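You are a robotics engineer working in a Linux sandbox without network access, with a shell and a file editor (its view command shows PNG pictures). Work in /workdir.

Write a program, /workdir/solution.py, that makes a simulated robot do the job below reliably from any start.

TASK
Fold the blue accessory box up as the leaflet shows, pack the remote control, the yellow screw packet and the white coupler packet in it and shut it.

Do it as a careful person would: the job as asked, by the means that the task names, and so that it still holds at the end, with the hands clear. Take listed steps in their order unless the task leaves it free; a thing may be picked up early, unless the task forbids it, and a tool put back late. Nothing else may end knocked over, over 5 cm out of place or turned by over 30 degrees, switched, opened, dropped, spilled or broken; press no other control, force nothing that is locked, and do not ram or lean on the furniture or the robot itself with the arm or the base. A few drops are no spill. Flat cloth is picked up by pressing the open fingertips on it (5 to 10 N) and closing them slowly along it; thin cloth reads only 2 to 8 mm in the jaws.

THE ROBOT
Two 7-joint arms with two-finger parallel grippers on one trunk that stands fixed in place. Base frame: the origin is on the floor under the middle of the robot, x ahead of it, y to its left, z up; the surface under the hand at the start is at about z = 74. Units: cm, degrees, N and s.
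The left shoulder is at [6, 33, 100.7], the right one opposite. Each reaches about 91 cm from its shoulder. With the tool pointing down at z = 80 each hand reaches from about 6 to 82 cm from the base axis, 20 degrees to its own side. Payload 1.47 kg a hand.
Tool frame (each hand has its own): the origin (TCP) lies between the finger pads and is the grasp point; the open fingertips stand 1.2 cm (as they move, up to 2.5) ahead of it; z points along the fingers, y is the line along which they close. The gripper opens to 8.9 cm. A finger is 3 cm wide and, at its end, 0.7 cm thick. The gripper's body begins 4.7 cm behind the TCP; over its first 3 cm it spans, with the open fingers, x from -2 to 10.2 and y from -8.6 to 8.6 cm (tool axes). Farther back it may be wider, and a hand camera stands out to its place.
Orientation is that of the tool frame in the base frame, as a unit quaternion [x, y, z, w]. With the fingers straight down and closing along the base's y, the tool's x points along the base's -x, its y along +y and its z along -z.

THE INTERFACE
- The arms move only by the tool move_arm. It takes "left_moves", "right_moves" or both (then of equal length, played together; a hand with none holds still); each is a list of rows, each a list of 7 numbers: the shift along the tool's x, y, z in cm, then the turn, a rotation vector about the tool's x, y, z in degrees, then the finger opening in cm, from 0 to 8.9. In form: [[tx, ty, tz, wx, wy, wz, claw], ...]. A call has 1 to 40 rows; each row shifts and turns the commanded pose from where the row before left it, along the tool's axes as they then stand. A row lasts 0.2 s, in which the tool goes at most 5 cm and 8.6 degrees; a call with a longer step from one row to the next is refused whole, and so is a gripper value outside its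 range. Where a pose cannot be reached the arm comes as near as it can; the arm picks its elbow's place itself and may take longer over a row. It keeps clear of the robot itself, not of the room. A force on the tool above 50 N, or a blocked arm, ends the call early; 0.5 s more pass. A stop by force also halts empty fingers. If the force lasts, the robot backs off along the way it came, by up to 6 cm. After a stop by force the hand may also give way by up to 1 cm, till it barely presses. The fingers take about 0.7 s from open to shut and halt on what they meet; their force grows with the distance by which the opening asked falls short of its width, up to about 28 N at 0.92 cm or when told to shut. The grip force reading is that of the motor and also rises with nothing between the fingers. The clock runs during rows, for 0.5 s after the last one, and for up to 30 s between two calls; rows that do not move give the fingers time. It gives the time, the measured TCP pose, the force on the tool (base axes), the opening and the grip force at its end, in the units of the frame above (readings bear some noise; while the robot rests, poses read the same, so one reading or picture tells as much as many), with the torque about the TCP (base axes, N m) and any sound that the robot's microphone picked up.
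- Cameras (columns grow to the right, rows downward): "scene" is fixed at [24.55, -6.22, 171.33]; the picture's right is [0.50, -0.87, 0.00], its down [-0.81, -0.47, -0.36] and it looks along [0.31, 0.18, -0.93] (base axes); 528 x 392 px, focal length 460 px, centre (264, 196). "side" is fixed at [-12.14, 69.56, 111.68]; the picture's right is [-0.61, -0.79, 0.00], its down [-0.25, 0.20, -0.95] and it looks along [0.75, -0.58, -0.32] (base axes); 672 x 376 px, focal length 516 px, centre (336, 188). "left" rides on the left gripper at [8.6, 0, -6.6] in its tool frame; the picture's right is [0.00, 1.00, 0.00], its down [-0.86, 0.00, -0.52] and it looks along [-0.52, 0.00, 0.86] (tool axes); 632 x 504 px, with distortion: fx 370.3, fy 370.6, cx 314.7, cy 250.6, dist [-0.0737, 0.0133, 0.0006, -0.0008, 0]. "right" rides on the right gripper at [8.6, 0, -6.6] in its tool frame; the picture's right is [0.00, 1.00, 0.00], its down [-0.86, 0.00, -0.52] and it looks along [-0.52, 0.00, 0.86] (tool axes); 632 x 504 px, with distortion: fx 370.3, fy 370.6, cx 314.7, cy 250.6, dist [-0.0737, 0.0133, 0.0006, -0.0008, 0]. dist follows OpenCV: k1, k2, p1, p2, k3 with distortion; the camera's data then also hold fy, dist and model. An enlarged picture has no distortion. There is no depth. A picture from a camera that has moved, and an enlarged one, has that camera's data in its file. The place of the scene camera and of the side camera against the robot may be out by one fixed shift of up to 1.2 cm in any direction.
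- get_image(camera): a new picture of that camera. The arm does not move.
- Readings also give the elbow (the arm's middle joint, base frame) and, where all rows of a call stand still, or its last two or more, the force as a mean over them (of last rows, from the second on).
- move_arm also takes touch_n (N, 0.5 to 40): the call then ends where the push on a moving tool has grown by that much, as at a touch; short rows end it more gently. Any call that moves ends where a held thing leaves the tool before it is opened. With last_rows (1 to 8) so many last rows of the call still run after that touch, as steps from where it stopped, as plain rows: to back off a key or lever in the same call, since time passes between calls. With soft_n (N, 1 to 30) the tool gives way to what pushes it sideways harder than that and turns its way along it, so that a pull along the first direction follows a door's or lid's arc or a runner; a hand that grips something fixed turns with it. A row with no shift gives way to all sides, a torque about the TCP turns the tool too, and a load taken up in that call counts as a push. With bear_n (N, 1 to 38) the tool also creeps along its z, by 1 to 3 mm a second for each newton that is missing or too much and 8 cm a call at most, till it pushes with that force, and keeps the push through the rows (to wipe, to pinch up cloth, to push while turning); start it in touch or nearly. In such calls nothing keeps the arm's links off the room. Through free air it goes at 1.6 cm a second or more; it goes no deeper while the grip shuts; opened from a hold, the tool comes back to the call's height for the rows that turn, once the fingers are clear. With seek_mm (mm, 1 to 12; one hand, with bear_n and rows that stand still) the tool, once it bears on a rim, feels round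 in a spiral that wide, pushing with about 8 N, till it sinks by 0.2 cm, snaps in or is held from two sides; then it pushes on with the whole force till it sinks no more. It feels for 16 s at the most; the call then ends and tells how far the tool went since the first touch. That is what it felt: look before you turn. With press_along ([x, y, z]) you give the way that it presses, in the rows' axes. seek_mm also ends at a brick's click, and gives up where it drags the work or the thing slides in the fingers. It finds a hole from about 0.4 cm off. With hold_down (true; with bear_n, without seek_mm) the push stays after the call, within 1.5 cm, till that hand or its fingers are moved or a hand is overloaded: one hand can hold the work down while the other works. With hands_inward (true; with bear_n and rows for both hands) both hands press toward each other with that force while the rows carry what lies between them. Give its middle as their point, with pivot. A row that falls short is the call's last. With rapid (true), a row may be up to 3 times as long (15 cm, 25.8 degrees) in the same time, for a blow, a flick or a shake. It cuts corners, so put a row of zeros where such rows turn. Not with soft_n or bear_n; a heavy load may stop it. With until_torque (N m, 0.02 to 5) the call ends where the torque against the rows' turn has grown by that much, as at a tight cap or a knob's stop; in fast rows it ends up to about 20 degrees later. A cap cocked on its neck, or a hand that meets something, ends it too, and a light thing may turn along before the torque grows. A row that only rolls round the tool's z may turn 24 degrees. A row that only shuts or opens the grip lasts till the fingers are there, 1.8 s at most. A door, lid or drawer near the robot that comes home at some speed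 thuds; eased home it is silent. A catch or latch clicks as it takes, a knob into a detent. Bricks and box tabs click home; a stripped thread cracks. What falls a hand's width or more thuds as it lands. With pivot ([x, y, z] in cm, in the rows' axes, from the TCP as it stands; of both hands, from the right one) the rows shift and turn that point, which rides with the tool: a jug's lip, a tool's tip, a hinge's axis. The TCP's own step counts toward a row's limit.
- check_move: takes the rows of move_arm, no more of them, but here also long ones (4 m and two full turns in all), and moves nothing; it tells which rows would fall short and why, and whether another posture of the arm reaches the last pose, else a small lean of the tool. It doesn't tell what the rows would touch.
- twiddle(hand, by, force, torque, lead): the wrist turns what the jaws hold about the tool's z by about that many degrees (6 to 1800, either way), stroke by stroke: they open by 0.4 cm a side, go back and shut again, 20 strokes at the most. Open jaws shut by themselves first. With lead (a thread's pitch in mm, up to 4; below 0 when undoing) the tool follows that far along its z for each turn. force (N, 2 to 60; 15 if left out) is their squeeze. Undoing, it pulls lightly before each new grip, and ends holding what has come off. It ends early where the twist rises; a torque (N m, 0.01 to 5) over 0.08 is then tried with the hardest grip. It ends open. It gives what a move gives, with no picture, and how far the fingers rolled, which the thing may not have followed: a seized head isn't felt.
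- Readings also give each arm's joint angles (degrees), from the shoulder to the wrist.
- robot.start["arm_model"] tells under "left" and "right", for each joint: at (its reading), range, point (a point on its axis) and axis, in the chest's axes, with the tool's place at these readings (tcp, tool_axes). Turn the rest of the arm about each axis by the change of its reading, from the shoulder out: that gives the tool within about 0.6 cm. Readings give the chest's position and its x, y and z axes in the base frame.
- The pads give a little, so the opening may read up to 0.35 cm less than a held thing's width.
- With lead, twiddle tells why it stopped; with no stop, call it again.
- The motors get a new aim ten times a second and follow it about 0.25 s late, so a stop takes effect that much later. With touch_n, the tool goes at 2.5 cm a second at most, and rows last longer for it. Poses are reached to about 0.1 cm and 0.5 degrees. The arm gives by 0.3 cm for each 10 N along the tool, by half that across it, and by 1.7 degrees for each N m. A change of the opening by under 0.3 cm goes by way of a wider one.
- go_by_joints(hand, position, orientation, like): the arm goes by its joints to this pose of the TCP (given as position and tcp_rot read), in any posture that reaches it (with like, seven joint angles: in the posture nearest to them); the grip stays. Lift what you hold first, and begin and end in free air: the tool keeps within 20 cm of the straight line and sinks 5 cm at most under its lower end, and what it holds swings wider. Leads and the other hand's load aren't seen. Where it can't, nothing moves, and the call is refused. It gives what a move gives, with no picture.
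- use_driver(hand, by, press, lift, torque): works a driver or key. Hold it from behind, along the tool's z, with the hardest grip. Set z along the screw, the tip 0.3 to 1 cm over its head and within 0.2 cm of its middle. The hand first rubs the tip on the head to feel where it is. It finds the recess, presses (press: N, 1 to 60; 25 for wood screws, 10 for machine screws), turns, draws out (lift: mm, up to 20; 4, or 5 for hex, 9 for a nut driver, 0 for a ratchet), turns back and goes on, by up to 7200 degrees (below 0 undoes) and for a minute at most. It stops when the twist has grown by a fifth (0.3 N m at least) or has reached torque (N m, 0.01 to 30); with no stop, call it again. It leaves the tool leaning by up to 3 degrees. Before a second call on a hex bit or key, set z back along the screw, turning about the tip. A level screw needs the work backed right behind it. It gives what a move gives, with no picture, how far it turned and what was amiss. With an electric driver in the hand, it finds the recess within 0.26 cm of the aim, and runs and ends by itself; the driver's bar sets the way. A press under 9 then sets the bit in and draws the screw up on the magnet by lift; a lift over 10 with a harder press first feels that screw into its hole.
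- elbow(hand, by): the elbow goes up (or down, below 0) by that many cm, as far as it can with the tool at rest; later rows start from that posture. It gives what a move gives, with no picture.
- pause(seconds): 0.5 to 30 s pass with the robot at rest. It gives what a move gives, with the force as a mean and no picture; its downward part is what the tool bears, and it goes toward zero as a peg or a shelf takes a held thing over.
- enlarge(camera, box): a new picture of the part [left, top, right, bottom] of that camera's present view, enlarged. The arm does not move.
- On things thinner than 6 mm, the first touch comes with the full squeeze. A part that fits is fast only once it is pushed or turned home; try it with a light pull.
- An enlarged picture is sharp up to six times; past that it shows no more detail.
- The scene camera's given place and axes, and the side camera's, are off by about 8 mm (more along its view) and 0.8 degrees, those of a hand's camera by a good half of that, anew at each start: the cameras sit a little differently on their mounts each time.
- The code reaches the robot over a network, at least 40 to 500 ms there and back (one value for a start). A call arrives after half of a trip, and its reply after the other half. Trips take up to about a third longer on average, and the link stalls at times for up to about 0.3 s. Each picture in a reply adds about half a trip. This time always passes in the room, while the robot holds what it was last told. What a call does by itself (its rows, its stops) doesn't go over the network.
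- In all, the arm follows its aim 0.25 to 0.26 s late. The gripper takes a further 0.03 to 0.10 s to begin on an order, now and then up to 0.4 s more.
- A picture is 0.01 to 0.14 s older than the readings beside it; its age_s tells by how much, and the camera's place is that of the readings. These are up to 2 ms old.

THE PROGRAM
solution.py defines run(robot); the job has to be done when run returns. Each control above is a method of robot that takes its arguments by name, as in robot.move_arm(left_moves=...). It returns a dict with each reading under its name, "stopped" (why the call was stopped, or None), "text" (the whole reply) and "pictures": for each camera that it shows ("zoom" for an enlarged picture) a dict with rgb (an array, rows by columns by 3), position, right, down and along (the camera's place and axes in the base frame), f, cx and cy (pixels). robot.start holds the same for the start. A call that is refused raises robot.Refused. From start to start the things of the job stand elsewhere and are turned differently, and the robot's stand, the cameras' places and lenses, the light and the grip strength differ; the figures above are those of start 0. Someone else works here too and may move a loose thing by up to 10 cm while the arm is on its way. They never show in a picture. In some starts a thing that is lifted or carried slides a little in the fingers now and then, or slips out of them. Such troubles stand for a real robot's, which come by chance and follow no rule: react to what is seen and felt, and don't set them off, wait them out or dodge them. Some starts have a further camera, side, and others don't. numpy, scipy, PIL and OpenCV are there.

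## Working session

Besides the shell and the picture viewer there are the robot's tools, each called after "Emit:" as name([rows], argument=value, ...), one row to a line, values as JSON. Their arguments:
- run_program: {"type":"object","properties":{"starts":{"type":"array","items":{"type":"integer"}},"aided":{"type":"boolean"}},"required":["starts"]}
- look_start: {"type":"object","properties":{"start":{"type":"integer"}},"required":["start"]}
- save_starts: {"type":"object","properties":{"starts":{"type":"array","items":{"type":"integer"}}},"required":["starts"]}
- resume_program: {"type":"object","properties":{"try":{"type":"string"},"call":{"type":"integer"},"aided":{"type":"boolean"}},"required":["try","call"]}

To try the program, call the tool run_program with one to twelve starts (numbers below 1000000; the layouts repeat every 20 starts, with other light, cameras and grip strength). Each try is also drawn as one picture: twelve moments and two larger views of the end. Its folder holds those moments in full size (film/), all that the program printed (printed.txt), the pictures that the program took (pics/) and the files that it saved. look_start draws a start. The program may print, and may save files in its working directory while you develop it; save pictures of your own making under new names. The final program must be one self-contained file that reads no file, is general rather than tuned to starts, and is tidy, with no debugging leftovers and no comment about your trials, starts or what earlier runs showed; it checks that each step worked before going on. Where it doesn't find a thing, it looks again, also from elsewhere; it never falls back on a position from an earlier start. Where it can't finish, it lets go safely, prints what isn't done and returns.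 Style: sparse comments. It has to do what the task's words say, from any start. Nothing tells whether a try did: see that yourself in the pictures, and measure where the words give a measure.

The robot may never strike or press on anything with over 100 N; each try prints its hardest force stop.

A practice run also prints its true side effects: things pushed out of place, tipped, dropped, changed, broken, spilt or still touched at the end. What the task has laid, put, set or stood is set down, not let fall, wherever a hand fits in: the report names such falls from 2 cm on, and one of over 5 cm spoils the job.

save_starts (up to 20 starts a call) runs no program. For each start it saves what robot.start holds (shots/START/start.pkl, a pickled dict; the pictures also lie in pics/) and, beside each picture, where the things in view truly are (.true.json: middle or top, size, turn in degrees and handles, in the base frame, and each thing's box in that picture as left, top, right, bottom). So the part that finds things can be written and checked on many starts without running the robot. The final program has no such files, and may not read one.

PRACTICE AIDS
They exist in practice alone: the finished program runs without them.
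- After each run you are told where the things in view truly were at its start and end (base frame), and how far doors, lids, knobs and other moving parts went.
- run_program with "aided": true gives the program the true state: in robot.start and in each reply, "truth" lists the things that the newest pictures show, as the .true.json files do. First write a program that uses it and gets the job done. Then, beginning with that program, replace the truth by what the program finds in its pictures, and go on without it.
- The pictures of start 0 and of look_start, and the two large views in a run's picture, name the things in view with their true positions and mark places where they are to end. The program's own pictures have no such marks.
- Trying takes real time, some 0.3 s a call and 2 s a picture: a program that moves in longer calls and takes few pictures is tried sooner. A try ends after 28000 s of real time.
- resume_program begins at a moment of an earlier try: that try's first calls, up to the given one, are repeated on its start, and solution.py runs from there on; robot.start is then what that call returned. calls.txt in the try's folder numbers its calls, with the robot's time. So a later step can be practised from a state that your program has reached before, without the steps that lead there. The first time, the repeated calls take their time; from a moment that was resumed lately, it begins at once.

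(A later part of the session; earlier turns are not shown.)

```bash
cd /workdir; cat p3.py
```

```text
class Job(Arms):
    def __init__(self, robot):
        super().__init__(robot)
        self.seen, self.goods = Tracker(), {}
        self.scene = View('scene', robot.start['pictures']['scene'])

    def note(self, *a): pass

    def view(self, camera):
        return View(camera, self.robot.get_image(camera=camera)['pictures'][camera])

    def close_up(self, points):
        px = self.scene.project(points, self.seen.offset(self.scene))[0]
        box = np.clip([px.min(0) - 14, px.max(0) + 14], [[0, 0], [40, 40]], [self.scene.size - 40, self.scene.size])
        return View('scene', self.robot.enlarge(camera='scene', box=[int(x) for x in box.ravel()])['pictures']['zoom'])

    def adopt(self):
        self.origin, self.axes = np.array([*self.seen.state[:2], TABLE]), rot(Z, self.seen.state[2])

    def look(self, *hands, check=(), views=()):
        """Fits the box to new pictures; the panels to check may stand at any angle."""
        seen, before = self.seen, self.seen.state.copy()
        views = [*views, self.close_up(seen.card.points(before)), *[self.view(HAND[s]) for s in hands]]
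        spread = np.r_[1.5, 1.5, 3, np.where(before[3:], 8, 2)]
        if seen.fit(views, spread, 1.5) < 0.45:
            first, seen.state = seen.state, before.copy()
            views.append(self.view('scene'))
            seen.search(views[-1])
            seen.fit(views, spread, 2)
            seen.state = max(first, seen.state, key=lambda state: seen.support(views, 0.3, state))
        for panel in check:
            seen.sweep(views, panel, range(0, 125, 3))
        if check:
            seen.fit(views, spread, 0.6)
        self.adopt()
        self.note('look', views, check)
        return np.linalg.norm(seen.state[:2] - before[:2])

    def survey(self):
        """Finds the flat blank and calibrates the cameras on it."""
        for s in (1, -1, 1):
            with suppress(self.robot.Refused):
                self.home(s)
        spread = np.r_[3, 3, 5, np.zeros(len(self.seen.card.names))]
        for attempt in range(3):
            self.seen.state[:2] = 42, 16
            scene = self.view('scene')
            if not self.seen.search(scene):
                self.free({s: moved(self.at(s), du=-5, dv=6 * s) for s in HAND})
                continue
            self.seen.fit([scene], spread, 2.5)
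            self.adopt()
            views = [self.close_up(self.seen.card.points(self.seen.state))]
            for s, target in ((1, (6, 7, 0)), (-1, (-2, -11, 0))):
                for az in (450, 270):
                    self.free({s: peek(np.array(target), mirror(az, s), (0, 0), 32)}, step=4.5)
                    views.append(self.view(HAND[s]))
                self.park(s)
            share = self.seen.fit(views, spread, 3, calibrate=True)
            self.adopt()
            self.note('survey', views, ())
            if share > 0.6:
                return
        raise GiveUp('the flat box was not found')

    def spot_goods(self, names):
        view = self.close_up(np.array([[x, y, TABLE] for x in (35, 88) for y in (-34, 22)]))
        for name in names:
            self.goods.pop(name, None)
            place = self.seen.find(view, name, (62, -6), 36, [TABLE + 1])
            if place is not None:
                self.goods[name] = place
        self.note('goods', [view], names)

    def pry(self, s, edge, inward, radius, az, lean, force, top):
        """Bends a flat panel up by the friction of the shut fingers on its edge, and lets it spring back."""
        def corner(a, deep, z=0.0):
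            p = np.array([*edge, z]) + radius * inward + (radius - deep) * (sin(a) * Z - cos(a) * inward)
            return pose(p + 1.1 * sin(np.hypot(*lean)) * Z, az, lean, 0, inward, FINGER)

        start = corner(0, -0.7, 0.45)
        self.free({s: [moved(start, z=max(8, self.at(s)[2])), moved(start, z=3), start]})
        self.bear(s, 4, -Z, rows=8)
        z, deep = self.at(s)[2] + 0.03 - corner(0, 0)[2], 0.1
        for _ in range(4):
            deep += 0.3
            self.go({s: corner(0, deep, z)}, step=0.3, rest=2)
            push = -self.force(s) @ inward - 0.4 * self.force(s)[2]
            if push > 2.5:
                break
        deep += (force - push) / STIFF
        path, a = [corner(0, deep, z + 0.1)], 0
        while a < top:
            a += np.degrees(np.interp(radius * sin(a), [0, 1, 2], [0.25, 0.4, 0.6]) / radius)
            path.append(corner(a, deep, z + 0.1))
        self.go({s: path})
        self.note('pried', s)
        self.free({s: [corner(0.8 * top, deep), corner(0.6 * top, -0.3), corner(0.4 * top, -1.5)]}, step=1)

    def front_wall(self):
        v, side = -7, -15
        hinge = np.array([-HALF_U, v, 0.15])

        def under(a, out=0.0):
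            q = pose(hinge + rot(Y, a) @ [-FRONT_H - out, 0, -0.15], 90, (-10, side), 0, X, RIB)
            return drawn_back(q, np.interp(a, [20, 60], [-1.5, -2]))

        def push(a, r=5.5):
            return pose(hinge + rot(Y, a) @ [-r, 0, -0.15], 90, (-12, side), 0, X, FINGER)

        for force in (12, 13, 15, 17):
            self.free({-1: pose([-15, v, 12], 90, (0, side)), 1: pose([3.5, v + 4, 14], 360, gap=8)}, step=4.5)
            self.look()
            self.hold_down(1, 4.0, v + 4, 360, 8, brace=(-6, 0))
            if self.look(-1) < 1:
                if self.seen['front'] < 14:
                    self.pry(-1, (-HALF_U - FRONT_H, v), X, FRONT_H, 90, (0, side), force, 50)
                    self.seen['front'] = 21
                    self.look(-1, check=['front'])
                if self.seen['front'] > 14:
                    a = min(self.seen['front'], 45)
                    path = [under(a, 1), under(a)] + [under(b, -0.3) for b in np.linspace(a, 62, 4)[1:]]
                    self.go({-1: path}, step=0.7)
                    self.go({-1: [push(a) for a in (80, 92, 105, 118)]}, step=1, rest=2)
                    self.note('front over', -1)
                    self.free({-1: [push(a) for a in (105, 90, 70, 55)] + [moved(push(55), du=-1, dv=-4, z=14)]})
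                    self.seen['front'] = 65
            self.lift_off(1)
            self.look(-1, check=['front'])
            if self.seen['front'] > 50:
                return
            self.lift_off(-1)
        raise GiveUp('the front wall did not come up')

    def pinch_front(self, s):
        for _ in range(3):
            q = pose([-HALF_U, s * 3, 3.4], 180 + 270 * s)
            wide = moved(q, du=-np.interp(self.seen['front'], [65, 90], [1.8, 1]), gap=7.5)
            self.free({s: [moved(wide, z=max(12, self.at(s)[2])), moved(wide, z=10), wide]})
            self.go({s: [moved(q, du=-0.4, gap=2.5), q]}, step=0.5, rest=3)
            self.note('pinched', s)
            if 0.08 < self.opening(s) < 0.6:
                self.seen['front'] = 90
                return self.land(s)
            self.let_go(s)
            self.park(s)
            self.look(check=['front'])
        raise GiveUp('the front wall could not be gripped')

    def land(self, s):
        """Stands the held box on the table, wherever it now sits in the fingers."""
        q = self.at(s)
        self.go({s: moved(q, z=self.at(s, True)[2] + 0.3)}, rest=2)
        self.go({s: moved(q, dz=-2)}, step=0.15, touch_n=13)
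        self.go({s: moved(q, z=self.at(s, True)[2] - 0.1)}, rest=1)
        self.note('landed', s)

    def carry(self, s, x, y, yaw):
        q, shift = self.at(s), self.local([x, y, TABLE])
        goal = moved(turned(q, np.zeros(3), Z, yaw - self.seen.state[2]), *shift)
        self.go({s: [moved(q, dz=0.3), moved(goal, dz=0.3), goal]}, step=2, turn=4)
        self.seen.state[:3] = x, y, yaw
        self.adopt()
        self.land(s)

    def tilt_front(self, s, *angles, **options):
        grip = self.at(s)
        z = tool_axes(grip[3], grip[4:6])[:, 2]
        self.go({s: [turned(grip, np.array([-HALF_U, 0, 0.15]), Y, a - 90 - np.degrees(np.arctan2(-z[0], -z[2]))) for a in angles]}, **options)
        self.seen['front'] = angles[-1]

    def back_wall(self, s):
        """With the back wall held flat, the floor is swung up and over it by the front wall."""
        front, back = np.array([-HALF_U, 0, 0.15]), np.array([HALF_U, 0, 0.15])
        beside = pose([10, -18 * s, 15], mirror(360, -s), (0, -15 * s))

        def swung(a, tilt=None):
            q = turned(grip, front, Y, np.interp(a, [70, 135], [0, 22]) if tilt is None else tilt)
            return moved(q, *(back + rot(Y, a) @ (front - back) - front))

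        for _ in range(2):
            grip = self.at(s)
            self.free({-s: beside}, step=4.5)
            self.hold_down(-s, 12, -5 * s, beside[3], 0, beside[4:6], 20)
            self.go({s: [swung(a) for a in (*range(10, 81, 10), 88)]}, step=1.2)
            self.bear(s, 9, -Z, rows=5)
            self.note('back 88', s)
            sag = self.at(s) - swung(88)
            q = self.at(-s)
            self.free({-s: [moved(q, z=4), moved(q, du=3, dv=-10 * s, z=15), moved(beside, 2, -14 * s, 3)]})
            self.bear(s, 9, -Z, [swung(a) + sag for a in (96, 104, 112)], rows=0, step=0.8)
            self.note('back 112', s)
            rise = max(0, sag[2])
            self.go({s: [moved(swung(a), dz=rise) for a in (120, 128, 136)]}, step=0.8, rest=20)
            self.note('back over', s)
            # On the way back the floor hangs free and is swung ahead, so that it lands on its underside.
            for way in (((124, 15), (112, 6), (100, -6), (88, -16)), ((75, -20), (60, -16), (45, -8), (30, 0), (15, 0), (0, 0))):
                self.free({s: [moved(swung(a, tilt), dz=rise + 1.2 * sin(a)) for a, tilt in way]}, step=2)
                self.note('back home', s)
            self.land(s)
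            self.seen['back'] = 60
            self.look(s, -s, check=['back'])
            if self.seen['back'] > 45:
                self.tilt_front(s, 105, 120, 135, turn=5, rest=15)
                self.tilt_front(s, 120, 105, 90)
                return
        raise GiveUp('the back wall did not come up')

    def workplace(self, start):
        """Where both hands reach round the box, with its right side clear of the goods' board."""
        y, x = max(14, start[1] - 7), 43
        for name, (gx, gy, _, az) in self.goods.items():
            if gy < y:
                x = min(x, gx - 8.2 * abs(cos(az)) - 3.3 * abs(sin(az)) - 7.3)
        return max(x, start[0] - 8, 40), y, 0

    def walls(self):
        start = self.seen.state[:3].copy()
        self.front_wall()
        self.park(-1)
        self.pinch_front(1)
        if self.origin[0] > 45:
            self.carry(1, *(self.origin - self.axes[:, 0] * min(6.5, self.origin[0] - 43))[:2], self.seen.state[2])
        self.back_wall(1)
        self.park(-1)
        self.carry(1, *self.workplace(start))

    def ear(self, s, wall, stands):
        """Pushes an ear in past square. stands: the wall's angle at first, halfway and at the end."""
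        back = wall > 0

        def push(a, stand=None, off=0.0):
            stand = stand or np.interp(a, [0, 45, 90, 150], [stands[1] - 5 * back, stands[1], stands[1] - 5 * back, stands[2]])
            up, inward = np.array([wall * cos(stand), 0, sin(stand)]), np.array([-wall * sin(stand), 0, cos(stand)])
            az = mirror(375 if back else 360, s)
            lean = (np.interp(a, [0, 15, 45], [0, -8, -15]), s * 52) if back else (-12 * (a > 40), 25 * s)
            x, y, _ = tool_axes(az, lean).T
            out = s * Y * sin(a) - inward * cos(a)
            p = [wall * HALF_U, s * 9.5, 0.15] + (np.interp(a, [0, 70], [3.4, 2.2]) + back * np.interp(stand, [65, 82], [1.8, 0]) * (a == 0)) * up
            p += np.interp(a, [30, 70], [4.4, 4]) * (s * Y * cos(a) + inward * sin(a))
            return pose(p + out * (off + 0.15 + 1.5 * abs(x @ out) + FINGER * abs(y @ out)), az, lean)

        start = push(0, stands[0], 1.0)
        self.free({s: [drawn_back(start, 15), start]})
        self.go({s: [push(a) for a in (*range(0, 151, 15), 162)]}, step=1.2, rest=8)
        self.note('ear over', s)
        self.free({s: [push(a) for a in (130, 110, 90, 70)] + [drawn_back(push(70), 12)]}, step=2)
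        self.seen[HAND[s] + (' back ear' if back else ' front ear')] = 88

    def nudge_back(self):
        """Lifts the back wall by the lid; it stays as far up as its crease lets it."""
        def behind(a, v=-11.5):
            return pose([HALF_U, v, 0.15] + 12.5 * (X * cos(a) + Z * sin(a)) + 1.7 * (X * sin(a) - Z * cos(a)), 0, (8, -50))
        self.free({-1: [behind(60, -21), behind(48, -21), behind(48)]})
        self.go({-1: [behind(a) for a in (60, 70, 80, 88, 94)]}, step=1.5, rest=6)
        self.note('nudged', -1)
        self.free({-1: [behind(84), behind(72), behind(62), behind(62, -22)]}, step=1)
        self.note('nudge off', -1)
        self.seen['back'] = 72

    def inspect(self, s, *check):
        self.free({s: peek(np.array([-1, 9 * s, 4]), mirror(450, s), (0, 12 * s), 24, 0)}, step=4.5)
        self.look(s, -s, check=check)

    def ears(self, s):
        names = HAND[s] + ' front ear', HAND[s] + ' back ear'
        for _ in range(3):
            front, back = self.seen['front'], self.seen['back']
            if self.seen[names[0]] < 75:
                self.ear(s, -1, (front, front, front))
            if self.seen[names[1]] < 75:
                if s < 0:
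                    self.nudge_back()
                self.ear(s, 1, (back, back + 3, back) if s > 0 else (65, 88, 65))
            if s < 0:
                self.land(1)
                self.nudge_back()
            self.inspect(s, *names)
            if min(self.seen[name] for name in names) > 75:
                return
        raise GiveUp(f'the {HAND[s]} ears did not stay in')

    def pinch_ears(self):
        """Pinches the tips of both right ears and draws them down to the floor, which stands both walls up."""
        for _ in range(4):
            back = self.seen['back']
            corner = (rot(Y, 90 - back) @ [-5.63, 0, 0.43])[2] + 0.15
            self.park(-1)
            if self.light:
                grip = pose([0.5, -9.55, corner - 0.2], 180, gap=0.06)
            else:
                self.tilt_front(1, back + 4.5)
                grip = pose([0.4, -9.55, corner - 0.3], 180)
            self.free({-1: [moved(grip, z=14, gap=3.5), moved(grip, gap=3.5)]}, step=4.5)
            self.note('ears open', -1)
            self.go({-1: grip}, rest=6)
            self.note('ears pinched', -1)
            if self.light:
                self.bear(-1, 12, [-0.25, 0, -1], rows=10)
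                self.note('drag')
                self.bear(-1, 20, -Z, rows=6, hold_down=True)
                self.note('drag')
                self.let_go(1, 4)
            else:
                self.let_go(1, 4)
                self.note('L off', -1)
                self.bear(-1, 30, -Z, rows=12, hold_down=True)
            self.note('upright', -1)
            self.seen['front'] = self.seen['back'] = 88
            self.inspect(1, 'front', 'back')
            return moved(self.at(-1), z=0.1)

    def side(self, s, grip, edge):
        """Raises the side wall, rolls its inner half over the ears and squeezes the tabs home."""
        roll, pivot = 15, np.array([0, -s * edge, 0])
        crease = np.array([0, s * HALF_V, 0.15])

        def finger(w, z, lean, gap=0.0, out=0.0, u=-2.3, forward=12):
            q = pose([u, s * (HALF_V + w), z + 1.5 * sin(forward)], mirror(360, s), (-forward, 0), gap, -s * Y, gap / 2 + out)
            return turned(q, np.array([0, s * (HALF_V + w), z]), -s * X, lean)

        def hook(r, a, lean, out=0.0):
            tip = pivot + rot(s * X, r) @ (crease - pivot) + (15.2 + out) * (s * Y * cos(a) + Z * sin(a))
            return finger(s * tip[1] - HALF_V - 3.2 * sin(lean), tip[2] - 3.2 * cos(lean), lean, 0, RIB, forward=12 * (1 - r / roll))

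        def holder(r):
            return turned(grip, pivot, s * X, r)

        def squeeze(gap, z=1.05):
            return finger(0.15 - gap, z, 0, gap)

        self.free({-s: [holder(roll / 2), holder(roll)], s: moved(hook(roll, 6, 50, 5), z=20)})
        self.free({s: [hook(roll, 6, 50, 4), hook(roll, 6, 50)]})
        self.note('rolled')
        plan = [(roll, 24, 50), (11, 33, 48), (7, 43, 44), (3, 53, 38), (0, 62, 32)]
        self.go({-s: [holder(r) for r, _, _ in plan], s: [hook(*p) for p in plan]}, step=1.5)
        self.note('side 60')
        self.go({s: [finger(2.5, 12, 30, 0, FINGER), finger(0, 12.6, 30, 2, FINGER), finger(-2.6, 11.7, 30, 5, FINGER),
                     finger(-4, 9.8, 26, 7, FINGER / 2), finger(-4.2, 8, 20, 7)]}, step=0.6)
        self.go({s: [finger(-4.3, 6.8, 14, 5.6), finger(-4.2, 5.2, 6, 4.6)]}, step=0.3)
        self.note('roll 120', s)
        self.clicks = 0
        self.go({s: [squeeze(3.6, 3.6), squeeze(3.5, 2), squeeze(3.3)]}, step=0.25, rest=2)
        for _ in range(3):
            self.go({s: [squeeze(2), squeeze(0.85)]}, step=0.25, rest=3)
            self.note('squeezed', s)
            if not self.clicks:
                self.go({s: moved(squeeze(0.85), dz=-0.9)}, step=0.15, rest=3)
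                self.note('pressed', s)
            self.free({s: moved(self.at(s), z=1.8, gap=0)})
            grip = self.at(s)
            if not self.clicks:
                self.go({s: moved(grip, gap=3)}, rest=4)
                self.note('relaxed', s)
            if self.clicks:
                self.go({s: grip}, rest=3)
                for panel, angle in (('outer', 90), ('rim', 83), ('inner', 97)):
                    self.seen[f'{HAND[s]} {panel}'] = angle
                return grip
        raise GiveUp(f'the {HAND[s]} wall did not lock')

    def build(self):
        self.walls()
        self.inspect(-1, 'back')
        self.ears(-1)
        grip = self.pinch_ears()
        self.ears(1)
        self.park(1)
        grip = self.side(1, grip, 17.3)
        self.let_go(-1, 3)
        self.park(-1)
        self.side(-1, grip, 10)
        self.let_go(-1, 3)
        self.park(-1)
        x, y = self.origin[:2]
        self.carry(1, x, min(27, max([y] + [g[1] + 23 for g in self.goods.values() if g[0] < x + 26])), 0)
        self.let_go(1, 3)
        self.park(1)
        self.look(check=['back'])

    def grip_for(self, name):
        centre, width = self.local(self.goods[name][:3]), GOODS[name][1]
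        az = (self.goods[name][3] - self.seen.state[2] + 50) % 180 - 50
        away = (centre - self.local([6, -33, 0]))[:2]
        along, across = np.array([cos(az), sin(az)]), np.array([-sin(az), cos(az)])
        bank = np.clip(2.2 * (np.linalg.norm(away - 12 * along) - 67), 0, 15) * np.sign(away @ across)
        hold = (0.7 if 'remote' in name else 0.35) + 1.5 * sin(25)
        return pose(centre + (hold + width / 2 * sin(abs(bank))) * Z, az, -25 * along - bank * across, width + 2), hold

    def round_wing(self, q):
        return [pose([-3, -26, 14], 0, (-25, 0), q[6]), moved(q, dv=min(0, -26 - q[1]), z=14), moved(q, z=14)]

    def search_for(self, name):
        self.park(-1)
        self.spot_goods([name])
        for spot in ((60, 2), (60, -20), (42, -8), (74, -10)):
            if name not in self.goods:
                self.free({-1: peek(self.local([*spot, TABLE]), 0, (-20, 0), 34)}, step=4.5)
                place = self.seen.find(self.view('right'), name, spot, 18, [TABLE + 1, TABLE])
                self.goods.update({} if place is None else {name: place})
        if name not in self.goods:
            raise GiveUp(f'the {name} was not found')

    def pick(self, name):
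        width, near = GOODS[name][1], False
        for _ in range(8):
            if name not in self.goods:
                self.search_for(name)
            hover = moved(self.grip_for(name)[0], z=10, gap=8.9)
            self.free({-1: [moved(self.at(-1), z=14)] + self.round_wing(hover) * (not near) + [hover]}, step=4.5)
            view, before = self.view('right'), self.goods.pop(name)
            place = self.seen.find(view, name, before, 13, [TABLE + 1, TABLE])
            self.note('found', [view], (name, place))
            near = place is not None
            if near:
                self.goods[name] = place
            if near and np.linalg.norm((place - before)[:2]) < 2.5:
                grip, hold = self.grip_for(name)
                self.free({-1: moved(grip, dz=2.5)})
                if self.go({-1: grip}, step=0.5, touch_n=12):
                    self.go({-1: moved(grip, gap=width - 1)}, rest=3)
                    self.note('gripped', -1)
                    if abs(self.opening(-1) - width) < 0.5:
                        return hold, 180 * round((place[3] - self.seen.state[2] - grip[3]) / 180)
                    self.free({-1: grip})
        raise GiveUp(f'the {name} could not be picked up')

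    def slid(self, view, name, hold, flip):
        """How far along the box's depth the held thing's middle lies from the fingertips."""
        tip, az = self.at(-1)[:3] - hold * Z, self.seen.state[2] + flip
        starts = [self.origin + self.axes @ (tip + du * X) for du in np.arange(-3, 3.1, 1.2)]
        floors = starts[0][2] + np.array([-0.8, 0])
        place = np.array(max(self.seen.settle(view, name, *p, az, floors, 0.6, 3) for p in starts)[1:])
        self.note('held', [view], (name, place, starts[0]))
        return self.local(place[:3])[0] - tip[0]

    def set_down(self, name, s):
        """Lays one of the goods along the box's depth; packets are pushed aside to make room in the middle."""
        width, v = GOODS[name][1], 2.4 * s
        hold, flip = self.pick(name)
        spot = pose([0.35, v, CARD + hold], 0, (-25, 0), width - 1)
        self.go({-1: self.round_wing(self.at(-1))[::-1] + [moved(spot, du=-1, z=13)]}, holding=True)
        for _ in range(3):
            if not (self.holds(width) and self.go({-1: moved(spot, du=-0.5, z=10.5)}, holding=True)):
                return
            view = self.view('right')
            self.look(views=[view])
            goal = moved(spot, du=np.clip(-self.slid(view, name, hold, flip), -3, 1))
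            self.go({-1: moved(goal, z=10)}, holding=True)
            self.go({-1: moved(goal, dz=-0.4)}, step=0.4, touch_n=6, holding=True)
            self.note('down', -1)
            if self.at(-1)[2] < 5.5:
                break
        if self.holds(width):
            loose = moved(self.at(-1), dz=0.1, gap=width + 0.6)
            self.free({-1: [loose, moved(loose, dz=2.7)]}, step=1)
            if s:
                start = pose([0.35, v - s * (width / 2 + FINGER + 0.6), 1.4], 0, (-25, 0))
                end = pose([0.35, s * (7.7 - width - FINGER), 1.4], 0, (-25, 0))
                self.free({-1: [moved(start, z=4), start, end, moved(end, dv=-0.5 * s)]}, step=1.5)

    def holds(self, width):
        return abs(self.opening(-1) - width) < 0.6

    def packed(self, name):
        q = moved(self.at(-1), z=14)
        self.free({-1: [q] + self.round_wing(q)[::-1] * int(q[0] > 4) + [pose([-3, -2, 13], 0, (-25, 0), 8.9)]})
        view = self.view('right')
        place = self.seen.find(view, name, self.origin, 9, [TABLE + CARD, TABLE + CARD + 1.6])
        self.note('stowed', [view], (name, place))
        return place is not None and (abs(self.local(place[:3])[:2]) < [4, 7.5]).all()

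    def pack(self):
        self.spot_goods(GOODS)
        for name, s in zip(GOODS, (1, -1, 0)):
            for _ in range(4):
                self.set_down(name, s)
                if self.packed(name):
                    break
                del self.goods[name]
            else:
                raise GiveUp(f'the {name} did not get into the box')
        self.park(-1)

    def lid_hinge(self, stand):
        return np.array([HALF_U + BACK_H * cos(stand), 0, 0.15 + BACK_H * sin(stand)])

    def flap(self, s, stand):
        up = X * cos(stand) + Z * sin(stand)
        crease = self.lid_hinge(stand) + LID * up
        grip = turned(pose(crease + [0, s * 4.5, 4.2], 180 + 270 * s, (0, s * 63)), crease, Y, 90 - stand)
        self.free({s: [drawn_back(grip, 14, 6), moved(grip, gap=6)]})
        self.go({s: grip}, rest=3)
        self.note('flap held', s)
        self.go({s: [turned(grip, crease, -Y, a) for a in range(10, 111, 10)]}, rest=2)
        self.go({s: [turned(grip, crease, -Y, a) for a in range(100, 59, -10)]})
        self.free({s: [moved(self.at(s), gap=3), drawn_back(self.at(s), 14, 3)]})
        self.seen['flap'] = 57

    def wing(self, s, stand):
        """Pushes a wing round and squeezes it towards the lid, so far that it springs back to square."""
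        crease = self.lid_hinge(stand) + 7 * (X * cos(stand) + Z * sin(stand)) + s * 8.7 * Y
        az, lean = 180 + 90 * s, (0, s * 65)
        x = tool_axes(az, lean)[:, 0]

        def push(a, room=None, off=0.0):
            out = X * cos(a) + s * Y * sin(a)
            p = crease + 4.3 * (s * Y * cos(a) - X * sin(a)) + (0.15 + off) * out
            p += (FINGER * max(0, cos(a)) * X + 1.5 * abs(x[1]) * s * Y)
            gap = 0 if room is None else crease[0] + 0.15 + room - p[0]
            return pose(p + gap / 2 * X, az, lean, gap)

        start = push(0, off=2)
        self.free({s: [drawn_back(start, 10), start]})
        self.go({s: [push(a) for a in range(0, 91, 15)]}, step=1.2)
        self.go({s: [push(90, 1.2), push(105, 1.2), push(120, 1), push(135, 0.5), push(150, 0), push(165, 0)]}, step=0.7, rest=5)
        self.note('wing over', s)
        self.free({s: [push(135, 0.5), push(110, 1.2), push(90, 1.2), drawn_back(push(90, 1.2), 10)]}, step=2)
        self.seen[HAND[s] + ' wing'] = 88

    def shut(self, s, stand, bend):
        """One finger takes the lid down, the other curls the flap in behind the front wall."""
        hinge = self.lid_hinge(stand) + s * 2 * Y

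        def ray(a):
            return Z * cos(a) - X * sin(a)

        def claw(tilt, bend, d, room=0.0):
            lean, corner = 0.35 * max(tilt, 0), hinge + LID * ray(tilt)
            front = corner + d * ray(tilt + bend) + 0.15 * ray(tilt + bend - 90)
            back = corner + 0.15 * ray(tilt - 90)
            back = back + ray(tilt) * ((front - back) @ ray(lean)) / cos(tilt - lean) + room * X
            return pose((front + back) / 2, 180 + 90 * s, (-lean, 0), np.linalg.norm(back - front))

        def press(tilt, gap):
            return pose(hinge + 8.5 * ray(tilt) + 0.15 * ray(tilt - 90), 180 + 90 * s, (-23, 0), gap, X, gap / 2)

        stop = pose([HALF_U + 1.75, -7 * s, 5.6], mirror(360, -s), (8, -40 * s))
        self.free({-s: [moved(stop, du=2, dv=-16 * s, z=20), moved(stop, du=2, dv=-10 * s, z=10), moved(stop, du=2), stop]})
        self.note('backed', -s)
        tilt = min(self.seen['lid'], 46)
        start = claw(tilt, 112, 5.3, 1.5)
        self.free({s: [moved(start, dv=12 * s, dz=11), moved(start, dz=11), moved(start, dz=6)]})
        self.go({s: [start, claw(tilt, 112, 5.3)]}, step=1)
        for tilts in ((5, 13, 20, 26, 32, 38, 44), (50, 55), (59, 62), (66, 72)):
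            path = [claw(a, np.interp(a, [20, 45, 62, 72], [112, bend, bend, 110]), np.interp(a, [58, 70], [5.3, 3.8])) for a in tilts if a > tilt]
            self.go({s: path or self.at(s)}, step=0.8)
            self.note('lid', s)
        self.go({s: [press(a, 7) for a in (72, 78, 84, 89, 93)]}, step=0.8, rest=2)
        self.note('lid down', s)
        self.free({s: [moved(self.at(s), du=-0.5, dz=2), moved(self.at(s), du=-1, z=20)], -s: [moved(stop, du=1.5), moved(stop, du=2, dv=-10 * s, z=14)]})
        self.seen['lid'], self.seen['flap'] = 91, 88

    def close(self):
        self.look()
        self.pinch_front(1)
        if self.origin[1] > 16.5:
            self.carry(1, self.origin[0], 15, -2)
        self.flap(-1, 88)
        self.wing(-1, 88)
        self.park(-1)
        self.let_go(1)
        self.park(1)
        self.look(check=['flap', 'right wing'])
        self.pinch_front(-1)
        self.wing(1, 88)
        self.park(1)
        self.let_go(-1)
        self.park(-1)
        self.look(check=['left wing'])
        self.shut(-1, 90, 120)
        self.park(-1)
        self.park(1)
        self.look(check=['lid'])

    def work(self):
        self.survey()
        self.spot_goods(GOODS)
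        self.build()
        self.pack()
        self.close()
```

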